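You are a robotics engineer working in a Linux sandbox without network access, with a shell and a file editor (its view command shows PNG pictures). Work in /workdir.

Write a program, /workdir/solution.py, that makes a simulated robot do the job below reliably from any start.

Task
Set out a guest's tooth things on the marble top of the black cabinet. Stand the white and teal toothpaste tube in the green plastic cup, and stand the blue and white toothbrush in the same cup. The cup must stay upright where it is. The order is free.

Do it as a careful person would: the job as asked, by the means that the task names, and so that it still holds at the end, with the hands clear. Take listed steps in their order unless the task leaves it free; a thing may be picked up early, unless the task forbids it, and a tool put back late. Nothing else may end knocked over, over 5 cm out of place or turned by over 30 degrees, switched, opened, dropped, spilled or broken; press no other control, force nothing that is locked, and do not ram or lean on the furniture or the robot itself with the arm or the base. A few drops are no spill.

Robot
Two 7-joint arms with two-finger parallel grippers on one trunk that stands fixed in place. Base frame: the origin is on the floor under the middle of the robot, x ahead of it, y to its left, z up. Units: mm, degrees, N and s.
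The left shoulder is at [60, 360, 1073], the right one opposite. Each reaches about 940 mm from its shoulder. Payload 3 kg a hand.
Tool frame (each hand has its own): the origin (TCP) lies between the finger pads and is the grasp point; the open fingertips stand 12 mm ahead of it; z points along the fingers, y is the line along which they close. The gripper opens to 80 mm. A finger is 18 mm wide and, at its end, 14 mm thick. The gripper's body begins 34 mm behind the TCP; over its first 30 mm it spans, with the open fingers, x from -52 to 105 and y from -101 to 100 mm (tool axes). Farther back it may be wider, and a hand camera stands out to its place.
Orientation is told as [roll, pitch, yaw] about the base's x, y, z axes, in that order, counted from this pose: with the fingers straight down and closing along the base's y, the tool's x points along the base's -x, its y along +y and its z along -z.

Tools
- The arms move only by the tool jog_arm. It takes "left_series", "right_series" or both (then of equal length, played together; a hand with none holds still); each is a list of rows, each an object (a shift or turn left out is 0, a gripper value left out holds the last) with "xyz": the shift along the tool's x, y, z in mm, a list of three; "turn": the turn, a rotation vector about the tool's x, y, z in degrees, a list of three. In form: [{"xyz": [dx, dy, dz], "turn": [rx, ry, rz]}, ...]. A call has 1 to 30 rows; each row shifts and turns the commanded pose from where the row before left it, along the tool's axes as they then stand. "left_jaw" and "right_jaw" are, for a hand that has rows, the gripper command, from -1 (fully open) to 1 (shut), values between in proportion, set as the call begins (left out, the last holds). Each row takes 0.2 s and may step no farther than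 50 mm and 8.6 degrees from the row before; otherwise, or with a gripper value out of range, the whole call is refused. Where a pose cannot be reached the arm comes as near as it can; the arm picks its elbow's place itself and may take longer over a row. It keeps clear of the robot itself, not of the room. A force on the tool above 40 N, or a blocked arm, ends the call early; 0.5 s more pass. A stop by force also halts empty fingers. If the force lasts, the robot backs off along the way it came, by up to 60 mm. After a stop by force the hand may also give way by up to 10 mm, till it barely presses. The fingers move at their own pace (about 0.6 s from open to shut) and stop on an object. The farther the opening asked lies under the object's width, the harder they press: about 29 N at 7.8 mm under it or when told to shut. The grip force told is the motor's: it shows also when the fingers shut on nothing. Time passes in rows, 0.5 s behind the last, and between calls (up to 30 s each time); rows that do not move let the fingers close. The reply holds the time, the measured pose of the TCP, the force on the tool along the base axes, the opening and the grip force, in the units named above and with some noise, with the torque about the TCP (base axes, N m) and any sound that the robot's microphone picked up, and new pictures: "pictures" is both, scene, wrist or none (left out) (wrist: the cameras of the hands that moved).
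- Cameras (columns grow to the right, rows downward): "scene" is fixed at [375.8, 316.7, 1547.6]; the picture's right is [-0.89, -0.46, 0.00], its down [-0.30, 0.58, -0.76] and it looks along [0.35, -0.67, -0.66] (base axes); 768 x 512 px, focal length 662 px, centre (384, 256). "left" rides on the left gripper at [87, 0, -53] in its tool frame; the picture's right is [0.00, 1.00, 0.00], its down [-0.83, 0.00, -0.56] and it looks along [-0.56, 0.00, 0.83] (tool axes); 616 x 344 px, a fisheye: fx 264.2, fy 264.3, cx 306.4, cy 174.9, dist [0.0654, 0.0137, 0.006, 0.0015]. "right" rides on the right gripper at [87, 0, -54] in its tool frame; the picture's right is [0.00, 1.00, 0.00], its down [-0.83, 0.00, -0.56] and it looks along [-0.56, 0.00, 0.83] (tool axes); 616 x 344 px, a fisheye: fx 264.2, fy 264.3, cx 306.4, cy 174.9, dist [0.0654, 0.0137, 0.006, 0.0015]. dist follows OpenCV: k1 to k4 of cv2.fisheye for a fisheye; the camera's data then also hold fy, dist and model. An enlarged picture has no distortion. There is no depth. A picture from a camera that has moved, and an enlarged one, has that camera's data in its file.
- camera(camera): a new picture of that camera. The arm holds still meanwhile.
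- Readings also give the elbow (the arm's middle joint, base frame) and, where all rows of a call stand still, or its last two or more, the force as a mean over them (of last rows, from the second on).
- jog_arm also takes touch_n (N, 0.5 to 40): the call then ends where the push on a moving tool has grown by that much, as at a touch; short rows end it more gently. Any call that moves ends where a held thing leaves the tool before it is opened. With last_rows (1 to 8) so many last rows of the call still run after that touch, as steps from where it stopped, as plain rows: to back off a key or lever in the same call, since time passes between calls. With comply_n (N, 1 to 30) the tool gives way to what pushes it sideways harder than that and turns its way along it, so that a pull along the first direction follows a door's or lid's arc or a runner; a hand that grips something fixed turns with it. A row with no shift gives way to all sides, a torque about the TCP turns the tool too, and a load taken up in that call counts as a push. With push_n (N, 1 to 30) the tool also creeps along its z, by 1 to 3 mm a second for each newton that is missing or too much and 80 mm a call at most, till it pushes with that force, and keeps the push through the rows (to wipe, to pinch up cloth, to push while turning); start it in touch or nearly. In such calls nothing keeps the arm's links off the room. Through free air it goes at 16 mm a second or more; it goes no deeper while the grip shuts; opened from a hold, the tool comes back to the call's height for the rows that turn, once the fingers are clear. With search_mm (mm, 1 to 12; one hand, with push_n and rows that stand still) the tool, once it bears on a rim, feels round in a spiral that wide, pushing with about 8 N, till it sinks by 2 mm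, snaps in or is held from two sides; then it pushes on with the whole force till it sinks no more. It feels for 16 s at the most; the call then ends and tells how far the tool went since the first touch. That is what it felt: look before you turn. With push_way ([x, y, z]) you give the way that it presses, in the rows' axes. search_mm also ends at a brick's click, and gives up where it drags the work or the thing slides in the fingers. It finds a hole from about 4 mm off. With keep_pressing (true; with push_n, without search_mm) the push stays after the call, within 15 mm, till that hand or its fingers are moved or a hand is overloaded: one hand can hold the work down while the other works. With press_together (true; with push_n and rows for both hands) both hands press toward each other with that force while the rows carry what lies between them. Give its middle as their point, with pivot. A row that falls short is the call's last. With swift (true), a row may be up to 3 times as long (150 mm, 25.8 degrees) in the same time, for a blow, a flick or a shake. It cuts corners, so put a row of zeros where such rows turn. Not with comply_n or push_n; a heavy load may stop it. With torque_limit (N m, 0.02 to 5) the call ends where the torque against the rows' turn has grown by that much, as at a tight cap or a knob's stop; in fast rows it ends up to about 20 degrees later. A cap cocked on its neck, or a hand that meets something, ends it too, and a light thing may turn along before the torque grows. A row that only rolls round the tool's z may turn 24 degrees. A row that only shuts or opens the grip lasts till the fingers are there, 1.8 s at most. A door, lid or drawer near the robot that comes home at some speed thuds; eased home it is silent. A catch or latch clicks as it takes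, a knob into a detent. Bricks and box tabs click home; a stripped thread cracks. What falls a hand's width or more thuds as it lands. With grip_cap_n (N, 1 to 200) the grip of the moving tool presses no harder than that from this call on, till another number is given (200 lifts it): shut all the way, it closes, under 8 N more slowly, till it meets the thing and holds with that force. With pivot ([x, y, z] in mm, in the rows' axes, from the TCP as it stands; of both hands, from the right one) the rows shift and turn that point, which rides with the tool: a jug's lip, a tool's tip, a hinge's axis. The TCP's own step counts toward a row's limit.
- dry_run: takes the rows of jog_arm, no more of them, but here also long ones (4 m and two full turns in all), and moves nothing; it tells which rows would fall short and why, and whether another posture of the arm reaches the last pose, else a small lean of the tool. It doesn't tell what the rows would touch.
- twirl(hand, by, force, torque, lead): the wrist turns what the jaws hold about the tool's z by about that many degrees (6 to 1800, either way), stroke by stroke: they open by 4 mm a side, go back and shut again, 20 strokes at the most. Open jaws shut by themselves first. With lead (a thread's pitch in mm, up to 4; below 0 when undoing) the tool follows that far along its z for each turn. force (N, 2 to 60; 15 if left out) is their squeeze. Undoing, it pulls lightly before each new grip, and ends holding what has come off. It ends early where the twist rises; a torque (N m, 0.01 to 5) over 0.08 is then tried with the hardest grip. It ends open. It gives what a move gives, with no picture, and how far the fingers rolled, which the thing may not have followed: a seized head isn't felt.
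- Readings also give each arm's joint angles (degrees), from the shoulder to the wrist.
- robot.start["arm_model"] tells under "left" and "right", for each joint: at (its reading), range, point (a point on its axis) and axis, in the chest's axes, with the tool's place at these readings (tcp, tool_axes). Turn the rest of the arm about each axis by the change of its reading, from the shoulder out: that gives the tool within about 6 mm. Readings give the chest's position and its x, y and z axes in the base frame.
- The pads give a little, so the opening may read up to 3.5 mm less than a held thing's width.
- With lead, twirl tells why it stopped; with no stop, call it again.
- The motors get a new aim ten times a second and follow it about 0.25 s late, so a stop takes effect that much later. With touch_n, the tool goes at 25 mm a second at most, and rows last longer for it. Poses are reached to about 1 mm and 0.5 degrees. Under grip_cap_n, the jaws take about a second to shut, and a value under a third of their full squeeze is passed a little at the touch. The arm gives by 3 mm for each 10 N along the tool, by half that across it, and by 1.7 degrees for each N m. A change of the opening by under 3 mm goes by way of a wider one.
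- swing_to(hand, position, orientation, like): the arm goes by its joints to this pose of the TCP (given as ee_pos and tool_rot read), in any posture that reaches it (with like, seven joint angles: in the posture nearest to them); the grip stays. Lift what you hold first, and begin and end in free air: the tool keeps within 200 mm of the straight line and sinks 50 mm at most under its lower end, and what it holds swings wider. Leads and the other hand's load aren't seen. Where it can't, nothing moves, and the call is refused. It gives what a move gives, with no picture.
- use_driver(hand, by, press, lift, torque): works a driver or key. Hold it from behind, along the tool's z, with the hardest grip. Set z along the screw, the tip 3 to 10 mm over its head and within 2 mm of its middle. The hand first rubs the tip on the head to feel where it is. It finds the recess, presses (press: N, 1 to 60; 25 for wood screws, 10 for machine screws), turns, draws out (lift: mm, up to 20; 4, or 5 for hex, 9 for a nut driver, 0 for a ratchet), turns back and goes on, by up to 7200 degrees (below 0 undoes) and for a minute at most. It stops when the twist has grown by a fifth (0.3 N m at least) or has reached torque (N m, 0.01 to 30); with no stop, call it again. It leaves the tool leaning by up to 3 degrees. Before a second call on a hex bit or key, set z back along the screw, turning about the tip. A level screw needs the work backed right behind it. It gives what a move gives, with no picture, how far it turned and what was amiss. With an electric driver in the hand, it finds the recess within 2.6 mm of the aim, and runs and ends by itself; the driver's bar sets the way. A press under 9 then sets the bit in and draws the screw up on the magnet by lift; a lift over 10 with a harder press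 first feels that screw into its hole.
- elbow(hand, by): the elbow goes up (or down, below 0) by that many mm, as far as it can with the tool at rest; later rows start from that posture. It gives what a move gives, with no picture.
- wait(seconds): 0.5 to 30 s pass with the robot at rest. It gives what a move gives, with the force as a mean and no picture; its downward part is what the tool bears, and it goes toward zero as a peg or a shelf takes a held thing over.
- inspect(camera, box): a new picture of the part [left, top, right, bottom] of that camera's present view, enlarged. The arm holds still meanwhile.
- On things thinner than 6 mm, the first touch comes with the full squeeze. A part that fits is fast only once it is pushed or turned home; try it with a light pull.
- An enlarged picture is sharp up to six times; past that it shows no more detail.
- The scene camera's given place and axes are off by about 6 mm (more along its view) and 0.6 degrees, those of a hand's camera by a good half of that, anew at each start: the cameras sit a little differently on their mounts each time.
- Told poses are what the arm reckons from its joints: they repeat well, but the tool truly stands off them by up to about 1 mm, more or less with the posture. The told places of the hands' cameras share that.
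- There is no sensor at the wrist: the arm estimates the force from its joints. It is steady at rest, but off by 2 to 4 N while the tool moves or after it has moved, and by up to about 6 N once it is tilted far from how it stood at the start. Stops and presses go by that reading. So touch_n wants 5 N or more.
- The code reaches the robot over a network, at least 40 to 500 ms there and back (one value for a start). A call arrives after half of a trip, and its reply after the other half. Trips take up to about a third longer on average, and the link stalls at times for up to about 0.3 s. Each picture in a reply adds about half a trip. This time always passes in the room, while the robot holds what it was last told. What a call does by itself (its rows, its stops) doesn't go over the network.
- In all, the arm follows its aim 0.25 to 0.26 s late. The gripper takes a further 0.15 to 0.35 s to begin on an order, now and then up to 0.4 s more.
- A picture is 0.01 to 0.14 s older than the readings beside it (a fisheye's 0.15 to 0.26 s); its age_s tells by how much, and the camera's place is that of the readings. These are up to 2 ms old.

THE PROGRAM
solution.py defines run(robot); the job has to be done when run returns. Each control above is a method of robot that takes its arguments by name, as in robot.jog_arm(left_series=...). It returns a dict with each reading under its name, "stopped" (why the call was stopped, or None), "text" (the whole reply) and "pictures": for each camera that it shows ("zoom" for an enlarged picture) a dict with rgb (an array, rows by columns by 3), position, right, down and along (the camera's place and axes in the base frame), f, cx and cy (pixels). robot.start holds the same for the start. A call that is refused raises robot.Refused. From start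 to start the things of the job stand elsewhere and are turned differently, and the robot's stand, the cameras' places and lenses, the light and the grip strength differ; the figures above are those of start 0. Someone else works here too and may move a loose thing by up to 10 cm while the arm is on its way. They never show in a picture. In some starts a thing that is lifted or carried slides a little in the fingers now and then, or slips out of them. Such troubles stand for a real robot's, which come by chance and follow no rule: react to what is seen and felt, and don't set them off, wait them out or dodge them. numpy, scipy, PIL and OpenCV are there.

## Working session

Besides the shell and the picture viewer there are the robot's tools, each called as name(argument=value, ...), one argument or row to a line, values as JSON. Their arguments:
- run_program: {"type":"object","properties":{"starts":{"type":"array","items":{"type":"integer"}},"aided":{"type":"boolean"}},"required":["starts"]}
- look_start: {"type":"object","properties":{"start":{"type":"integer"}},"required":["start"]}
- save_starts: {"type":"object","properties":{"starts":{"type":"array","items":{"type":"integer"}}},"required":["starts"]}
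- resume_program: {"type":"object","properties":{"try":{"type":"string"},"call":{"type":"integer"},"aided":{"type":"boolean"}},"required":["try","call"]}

Start 0 reads:
clock: 0.0
left_ee_pos: [408.7, 44.3, 1088.7]
left_tool_rot: [-0.1, -0.1, 0.0]
left_wrist_force: [0.0, 0.0, 0.0]
left_torque: [0.0, 0.0, 0.0]
left_opening: 80.1
left_grasp_force: 0.2
left_joint angles: [32.2, -14.3, 9.4, 131.6, 2.6, 62.4, 40.2]
left_elbow: [54.1, 348.0, 1398.9]
right_ee_pos: [491.3, -412.2, 1179.9]
right_tool_rot: [0.1, -0.1, 0.0]
right_wrist_force: [0.0, 0.0, 0.0]
right_torque: [0.0, 0.0, 0.0]
right_opening: 80.1
right_grasp_force: 0.1
right_joint angles: [-5.2, -22.8, -1.5, 126.3, -0.5, 76.4, -6.4]
right_elbow: [13.1, -357.9, 1395.8]
chest position: [-0.2, -0.0, 1072.9]
chest axes: [[1.0, 0.0, 0.0], [0.0, 1.0, 0.0], [0.0, 0.0, 1.0]]
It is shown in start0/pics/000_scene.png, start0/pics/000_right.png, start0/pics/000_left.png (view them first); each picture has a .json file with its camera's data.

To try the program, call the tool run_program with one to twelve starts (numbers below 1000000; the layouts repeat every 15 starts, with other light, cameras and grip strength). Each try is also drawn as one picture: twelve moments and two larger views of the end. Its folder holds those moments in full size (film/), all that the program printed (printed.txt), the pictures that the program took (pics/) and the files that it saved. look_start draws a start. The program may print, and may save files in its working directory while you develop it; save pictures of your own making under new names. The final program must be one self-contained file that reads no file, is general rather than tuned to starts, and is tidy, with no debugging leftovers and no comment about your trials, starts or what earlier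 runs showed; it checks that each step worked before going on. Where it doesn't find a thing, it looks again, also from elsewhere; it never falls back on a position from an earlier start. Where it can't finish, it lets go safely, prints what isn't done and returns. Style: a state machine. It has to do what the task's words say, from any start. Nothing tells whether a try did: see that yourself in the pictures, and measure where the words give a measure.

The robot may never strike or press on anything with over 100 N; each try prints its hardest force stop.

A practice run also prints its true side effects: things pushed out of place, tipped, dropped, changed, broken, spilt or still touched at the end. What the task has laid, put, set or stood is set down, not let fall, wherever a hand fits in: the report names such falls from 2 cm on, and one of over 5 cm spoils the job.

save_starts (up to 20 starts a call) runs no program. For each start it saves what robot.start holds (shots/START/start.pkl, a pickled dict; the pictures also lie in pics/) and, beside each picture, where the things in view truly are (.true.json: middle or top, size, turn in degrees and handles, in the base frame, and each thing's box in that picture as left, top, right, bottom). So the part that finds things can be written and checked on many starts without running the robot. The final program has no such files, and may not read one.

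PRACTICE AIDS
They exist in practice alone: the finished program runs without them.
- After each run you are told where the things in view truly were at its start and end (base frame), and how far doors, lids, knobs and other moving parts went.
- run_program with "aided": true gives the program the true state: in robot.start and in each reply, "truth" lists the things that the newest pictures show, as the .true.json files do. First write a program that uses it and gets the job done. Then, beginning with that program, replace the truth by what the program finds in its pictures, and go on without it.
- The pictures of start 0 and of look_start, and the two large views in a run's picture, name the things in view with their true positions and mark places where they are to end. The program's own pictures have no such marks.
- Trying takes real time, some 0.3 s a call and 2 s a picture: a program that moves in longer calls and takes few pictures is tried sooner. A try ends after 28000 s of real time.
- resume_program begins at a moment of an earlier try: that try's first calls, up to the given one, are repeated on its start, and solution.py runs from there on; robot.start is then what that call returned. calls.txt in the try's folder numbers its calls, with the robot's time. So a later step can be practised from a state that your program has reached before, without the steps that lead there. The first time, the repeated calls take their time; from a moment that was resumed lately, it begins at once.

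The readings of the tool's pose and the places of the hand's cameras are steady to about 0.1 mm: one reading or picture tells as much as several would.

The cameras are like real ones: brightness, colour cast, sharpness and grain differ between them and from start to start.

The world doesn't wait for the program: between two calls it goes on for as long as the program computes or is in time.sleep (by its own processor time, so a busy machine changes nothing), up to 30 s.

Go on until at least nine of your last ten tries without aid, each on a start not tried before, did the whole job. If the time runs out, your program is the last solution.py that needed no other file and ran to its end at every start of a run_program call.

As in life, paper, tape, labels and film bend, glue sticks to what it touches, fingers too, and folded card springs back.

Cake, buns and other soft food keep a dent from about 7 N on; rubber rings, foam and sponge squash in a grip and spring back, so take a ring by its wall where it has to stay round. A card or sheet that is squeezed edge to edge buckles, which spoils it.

```bash
cd /workdir; ls -laR . | head -50; cat start0/pics/*.json; nproc; python3 -V; python3 -c "import cv2, numpy, scipy; print(cv2.__version__, numpy.__version__, scipy.__version__)"; pip list 2>/dev/null
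```

```text
.:
total 16
drwxr-xr-x  4 agent agent 4096 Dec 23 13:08 .
drwxr-xr-x 22 root  root  4096 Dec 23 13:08 ..
drwxr-xr-x  2 agent agent 4096 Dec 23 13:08 pics
drwxr-xr-x  3 agent agent 4096 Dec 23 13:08 start0

./pics:
total 8
drwxr-xr-x 2 agent agent 4096 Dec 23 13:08 .
drwxr-xr-x 4 agent agent 4096 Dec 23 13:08 ..

./start0:
total 12
drwxr-xr-x 3 agent agent 4096 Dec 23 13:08 .
drwxr-xr-x 4 agent agent 4096 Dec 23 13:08 ..
drwxr-xr-x 2 agent agent 4096 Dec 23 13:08 pics

./start0/pics:
total 1124
drwxr-xr-x 2 agent agent   4096 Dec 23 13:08 .
drwxr-xr-x 3 agent agent   4096 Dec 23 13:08 ..
-rw-r--r-- 1 agent agent    267 Jan  1  1970 000_left.json
-rw-r--r-- 1 agent agent 268505 Jan  1  1970 000_left.png
-rw-r--r-- 1 agent agent    266 Jan  1  1970 000_right.json
-rw-r--r-- 1 agent agent 328043 Jan  1  1970 000_right.png
-rw-r--r-- 1 agent agent    197 Jan  1  1970 000_scene.json
-rw-r--r-- 1 agent agent 527976 Jan  1  1970 000_scene.png
{"position": [322.4, 43.2, 1143.9], "right": [-0.001, 1.0, -0.0013], "down": [0.8261, 0.0015, 0.5637], "along": [0.5637, -0.0005, -0.8261], "f": 264.2, "cx": 306.4, "cy": 174.9, "fy": 264.3, "dist": [0.0654, 0.0137, 0.006, 0.0015], "model": "fisheye", "age_s": 0.231}{"position": [403.5, -413.1, 1233.5], "right": [-0.0, 1.0, 0.0021], "down": [0.8263, -0.0012, 0.5633], "along": [0.5633, 0.0018, -0.8263], "f": 264.2, "cx": 306.4, "cy": 174.9, "fy": 264.3, "dist": [0.0654, 0.0137, 0.006, 0.0015], "model": "fisheye", "age_s": 0.239}{"position": [375.8, 316.7, 1547.6], "right": [-0.8863, -0.4631, 0.0], "down": [-0.3034, 0.5807, -0.7555], "along": [0.3499, -0.6696, -0.6552], "f": 662.5, "cx": 384.0, "cy": 256.0, "age_s": 0.041}2
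Python 3.13.15
4.12.0 2.3.5 1.16.1
```

View /workdir/start0/pics/000_scene.png

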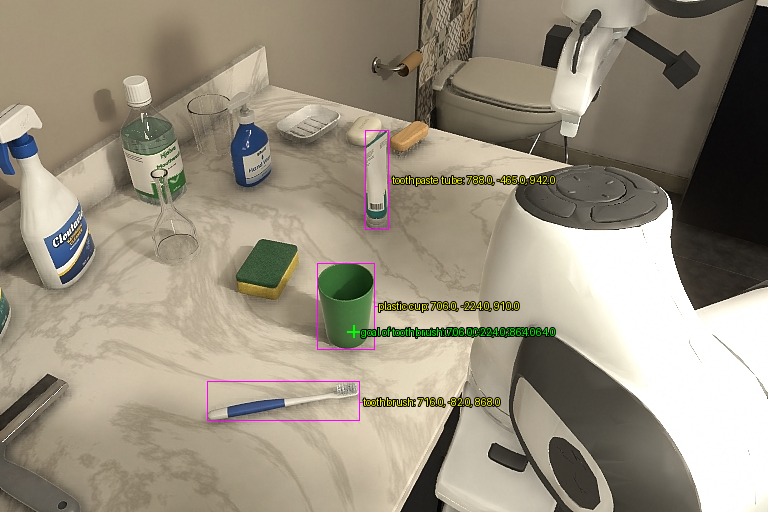

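View /workdir/start0/pics/000_right.png

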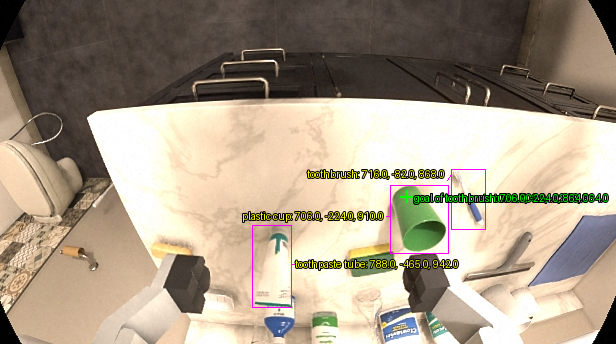

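View /workdir/start0/pics/000_left.png

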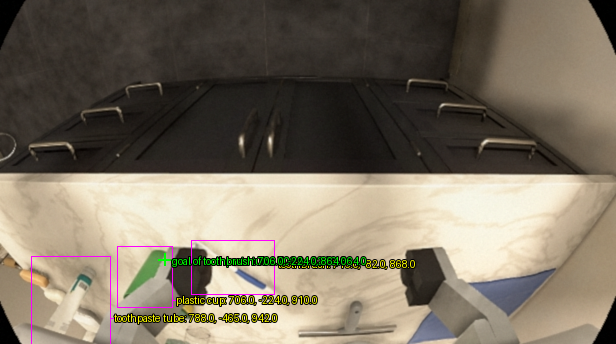

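save_starts(
  starts=[0,1,2,3,4,5,6,7,8,9,10,11,12,13,14,15,16,17,18,19],
)

```text
shots/0: start.pkl, pics/000_scene.true.json, pics/000_right.true.json, pics/000_left.true.json
shots/1: start.pkl, pics/000_scene.true.json, pics/000_right.true.json, pics/000_left.true.json
shots/2: start.pkl, pics/000_scene.true.json, pics/000_right.true.json, pics/000_left.true.json
shots/3: start.pkl, pics/000_scene.true.json, pics/000_right.true.json, pics/000_left.true.json
shots/4: start.pkl, pics/000_scene.true.json, pics/000_right.true.json, pics/000_left.true.json
shots/5: start.pkl, pics/000_scene.true.json, pics/000_right.true.json, pics/000_left.true.json
shots/6: start.pkl, pics/000_scene.true.json, pics/000_right.true.json, pics/000_left.true.json
shots/7: start.pkl, pics/000_scene.true.json, pics/000_right.true.json, pics/000_left.true.json
shots/8: start.pkl, pics/000_scene.true.json, pics/000_right.true.json, pics/000_left.true.json
shots/9: start.pkl, pics/000_scene.true.json, pics/000_right.true.json, pics/000_left.true.json
shots/10: start.pkl, pics/000_scene.true.json, pics/000_right.true.json, pics/000_left.true.json
shots/11: start.pkl, pics/000_scene.true.json, pics/000_right.true.json, pics/000_left.true.json
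shots/12: start.pkl, pics/000_scene.true.json, pics/000_right.true.json, pics/000_left.true.json
shots/13: start.pkl, pics/000_scene.true.json, pics/000_right.true.json, pics/000_left.true.json
shots/14: start.pkl, pics/000_scene.true.json, pics/000_right.true.json, pics/000_left.true.json
shots/15: start.pkl, pics/000_scene.true.json, pics/000_right.true.json, pics/000_left.true.json
shots/16: start.pkl, pics/000_scene.true.json, pics/000_right.true.json, pics/000_left.true.json
shots/17: start.pkl, pics/000_scene.true.json, pics/000_right.true.json, pics/000_left.true.json
shots/18: start.pkl, pics/000_scene.true.json, pics/000_right.true.json, pics/000_left.true.json
shots/19: start.pkl, pics/000_scene.true.json, pics/000_right.true.json, pics/000_left.true.json
```

```bash
cd /workdir; ls -R shots/0; cat shots/0/pics/*.true.json; python3 -c "
import pickle
d=pickle.load(open('shots/0/start.pkl','rb'))
for k,v in d.items():
    if k=='pictures':
        for c,p in v.items():
            print(c,{a:(b if a!='rgb' else b.shape) for a,b in p.items()})
    else: print(k,repr(v))
"
```

```text
shots/0:
pics
start.pkl

shots/0/pics:
000_left.json
000_left.png
000_left.true.json
000_right.json
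000_right.png
000_right.true.json
000_scene.json
000_scene.png
000_scene.true.json
{"time_s": 0.0, "things": [{"name": "toothpaste tube", "centre": [788.0, -465.0, 942.0], "size": [56.0, 36.0, 165.0], "yaw": 84.0, "tilt": 0, "foot_top_z": [860.0, 1025.0], "box": [31, 256, 110, 347]}, {"name": "beaker", "top": [706.0, -224.0, 864.0], "size": [39.0, 39.0], "yaw": -86.0}, {"name": "toothbrush", "centre": [716.0, -82.0, 868.0], "size": [190.0, 15.0, 17.0], "yaw": -140.0, "tilt": 0, "foot_top_z": [860.0, 877.0], "handles": [[745.0, -57.0, 864.0]], "box": [191, 240, 274, 294]}, {"name": "plastic cup", "centre": [706.0, -224.0, 910.0], "size": [74.0, 72.0, 100.0], "yaw": -86.0, "tilt": 0, "foot_top_z": [860.0, 960.0], "box": [117, 246, 172, 307]}]}{"time_s": 0.0, "things": [{"name": "toothpaste tube", "centre": [788.0, -465.0, 942.0], "size": [56.0, 36.0, 165.0], "yaw": 84.0, "tilt": 0, "foot_top_z": [860.0, 1025.0], "box": [252, 225, 291, 307]}, {"name": "beaker", "top": [706.0, -224.0, 864.0], "size": [39.0, 39.0], "yaw": -86.0}, {"name": "toothbrush", "centre": [716.0, -82.0, 868.0], "size": [190.0, 15.0, 17.0], "yaw": -140.0, "tilt": 0, "foot_top_z": [860.0, 877.0], "handles": [[745.0, -57.0, 864.0]], "box": [451, 169, 485, 229]}, {"name": "plastic cup", "centre": [706.0, -224.0, 910.0], "size": [74.0, 72.0, 100.0], "yaw": -86.0, "tilt": 0, "foot_top_z": [860.0, 960.0], "box": [390, 185, 448, 253]}]}{"time_s": 0.0, "things": [{"name": "toothpaste tube", "centre": [788.0, -465.0, 942.0], "size": [56.0, 36.0, 165.0], "yaw": 84.0, "tilt": 0, "foot_top_z": [860.0, 1025.0], "box": [365, 130, 388, 229]}, {"name": "beaker", "top": [706.0, -224.0, 864.0], "size": [39.0, 39.0], "yaw": -86.0}, {"name": "toothbrush", "centre": [716.0, -82.0, 868.0], "size": [190.0, 15.0, 17.0], "yaw":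 -140.0, "tilt": 0, "foot_top_z": [860.0, 877.0], "handles": [[745.0, -57.0, 864.0]], "box": [207, 381, 359, 420]}, {"name": "plastic cup", "centre": [706.0, -224.0, 910.0], "size": [74.0, 72.0, 100.0], "yaw": -86.0, "tilt": 0, "foot_top_z": [860.0, 960.0], "box": [317, 263, 374, 349]}]}stopped None
text 'clock: 0.0\nleft_ee_pos: [408.7, 44.3, 1088.7]\nleft_tool_rot: [-0.1, -0.1, 0.0]\nleft_wrist_force: [0.0, 0.0, 0.0]\nleft_torque: [0.0, 0.0, 0.0]\nleft_opening: 80.1\nleft_grasp_force: 0.2\nleft_joint angles: [32.2, -14.3, 9.4, 131.6, 2.6, 62.4, 40.2]\nleft_elbow: [54.1, 348.0, 1398.9]\nright_ee_pos: [491.3, -412.2, 1179.9]\nright_tool_rot: [0.1, -0.1, 0.0]\nright_wrist_force: [0.0, 0.0, 0.0]\nright_torque: [0.0, 0.0, 0.0]\nright_opening: 80.1\nright_grasp_force: 0.1\nright_joint angles: [-5.2, -22.8, -1.5, 126.3, -0.5, 76.4, -6.4]\nright_elbow: [13.1, -357.9, 1395.8]\nchest position: [-0.2, -0.0, 1072.9]\nchest axes: [[1.0, 0.0, 0.0], [0.0, 1.0, 0.0], [0.0, 0.0, 1.0]]'
clock 0.0
left_ee_pos [408.7, 44.3, 1088.7]
left_tool_rot [-0.1, -0.1, 0.0]
left_wrist_force [0.0, 0.0, 0.0]
left_torque [0.0, 0.0, 0.0]
left_opening 80.1
left_grasp_force 0.2
left_joint angles [32.2, -14.3, 9.4, 131.6, 2.6, 62.4, 40.2]
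left_elbow [54.1, 348.0, 1398.9]
right_ee_pos [491.3, -412.2, 1179.9]
right_tool_rot [0.1, -0.1, 0.0]
right_wrist_force [0.0, 0.0, 0.0]
right_torque [0.0, 0.0, 0.0]
right_opening 80.1
right_grasp_force 0.1
right_joint angles [-5.2, -22.8, -1.5, 126.3, -0.5, 76.4, -6.4]
right_elbow [13.1, -357.9, 1395.8]
chest position [-0.2, -0.0, 1072.9]
chest axes [[1.0, 0.0, 0.0], [0.0, 1.0, 0.0], [0.0, 0.0, 1.0]]
scene {'position': array([ 375.8,  316.7, 1547.6]), 'right': array([-0.8863, -0.4631,  0.    ]), 'down': array([-0.3034,  0.5807, -0.7555]), 'along': array([ 0.3499, -0.6696, -0.6552]), 'f': 662.5, 'cx': 384.0, 'cy': 256.0, 'age_s': 0.041, 'rgb': (512, 768, 3)}
right {'position': array([ 403.5, -413.1, 1233.5]), 'right': array([-0.    ,  1.    ,  0.0021]), 'down': array([ 0.8263, -0.0012,  0.5633]), 'along': array([ 0.5633,  0.0018, -0.8263]), 'f': 264.2, 'cx': 306.4, 'cy': 174.9, 'fy': 264.3, 'dist': array([0.0654, 0.0137, 0.006 , 0.0015]), 'model': 'fisheye', 'age_s': 0.239, 'rgb': (344, 616, 3)}
left {'position': array([ 322.4,   43.2, 1143.9]), 'right': array([-0.001 ,  1.    , -0.0013]), 'down': array([0.8261, 0.0015, 0.5637]), 'along': array([ 5.637e-01, -5.000e-04, -8.261e-01]), 'f': 264.2, 'cx': 306.4, 'cy': 174.9, 'fy': 264.3, 'dist': array([0.0654, 0.0137, 0.006 , 0.0015]), 'model': 'fisheye', 'age_s': 0.231, 'rgb': (344, 616, 3)}
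arm_model {'left': {'at': [32.18, -14.27, 9.42, 131.58, 2.58, 62.39, 40.15], 'range': [[-164.0, 164.0], [-99.0, 99.0], [-164.0, 164.0], [6.0, 174.0], [-164.0, 164.0], [-33.0, 179.0], [-209.0, 119.0]], 'point': [[60.0, 360.0, 0.0], [60.0, 360.0, 0.0], [-5.9, 401.5, 306.3], [53.6, 348.0, 326.3], [340.9, 101.2, 222.3], [340.9, 101.2, 222.3], [408.4, 44.3, 115.6]], 'axis': [[0.0, 0.0, -1.0], [0.5325, 0.8464, 0.0], [0.2086, -0.1313, -0.9691], [0.6596, 0.7505, 0.0403], [-0.6786, 0.5716, 0.4612], [0.6444, 0.7647, 0.0004], [-0.0022, 0.0014, 1.0]], 'slides': [False, False, False, False, False, False, False], 'tcp': [408.6, 44.2, 15.6], 'tool_axes': [[-1.0, -0.0006, -0.0022], [-0.0006, 1.0, -0.0014], [0.0022, -0.0014, -1.0]]}, 'right': {'at': [-5.15, -22.84, -1.53, 126.32, -0.47, 76.42, -6.45], 'range': [[-164.0, 164.0], [-99.0, 99.0], [-164.0, 164.0], [6.0, 174.0], [-164.0, 164.0], [-33.0, 179.0], [-209.0, 119.0]], 'point': [[60.0, -360.0, 0.0], [60.0, -360.0, 0.0], [-62.2, -349.0, 291.2], [13.4, -358.0, 323.2], [403.4, -402.8, 313.9], [403.4, -402.8, 313.9], [491.1, -412.4, 207.0]], 'axis': [[0.0, 0.0, 1.0], [0.0898, 0.996, 0.0], [-0.3866, 0.0348, 0.9216], [0.1143, 0.9934, 0.0104], [0.9663, -0.1087, -0.2333], [0.1123, 0.9937, 0.0023], [0.0018, 0.0021, -1.0]], 'slides': [False, False, False, False, False, False, False], 'tcp': [491.3, -412.2, 107.0], 'tool_axes': [[-1.0, 0.0001, -0.0018], [0.0001, 1.0, 0.0021], [0.0018, 0.0021, -1.0]]}}
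```

```bash
cd /workdir; mkdir -p dev; cat > dev/mont.py <<'E'
import pickle, numpy as np, cv2, sys
def mont(ims, cols, scale=1):
    h=max(i.shape[0] for i in ims); w=max(i.shape[1] for i in ims)
    rows=(len(ims)+cols-1)//cols
    M=np.zeros((rows*h,cols*w,3),np.uint8)
    for k,i in enumerate(ims):
        M[(k//cols)*h:(k//cols)*h+i.shape[0],(k%cols)*w:(k%cols)*w+i.shape[1]]=i
    if scale!=1: M=cv2.resize(M,None,fx=scale,fy=scale,interpolation=cv2.INTER_AREA)
    return M
if __name__=='__main__':
    for cam in ['scene','left','right']:
        ims=[]
        for s in range(18):
            d=pickle.load(open(f'shots/{s}/start.pkl','rb'))
            im=d['pictures'][cam]['rgb'][:,:,::-1].copy()
            cv2.putText(im,str(s),(10,30),0,1,(0,0,255),2)
            ims.append(im)
        for j in range(3):
            cv2.imwrite(f'dev/m_{cam}{j}.png',mont(ims[j*6:j*6+6],2))
E
python3 dev/mont.py
```

```text
(no output)
```

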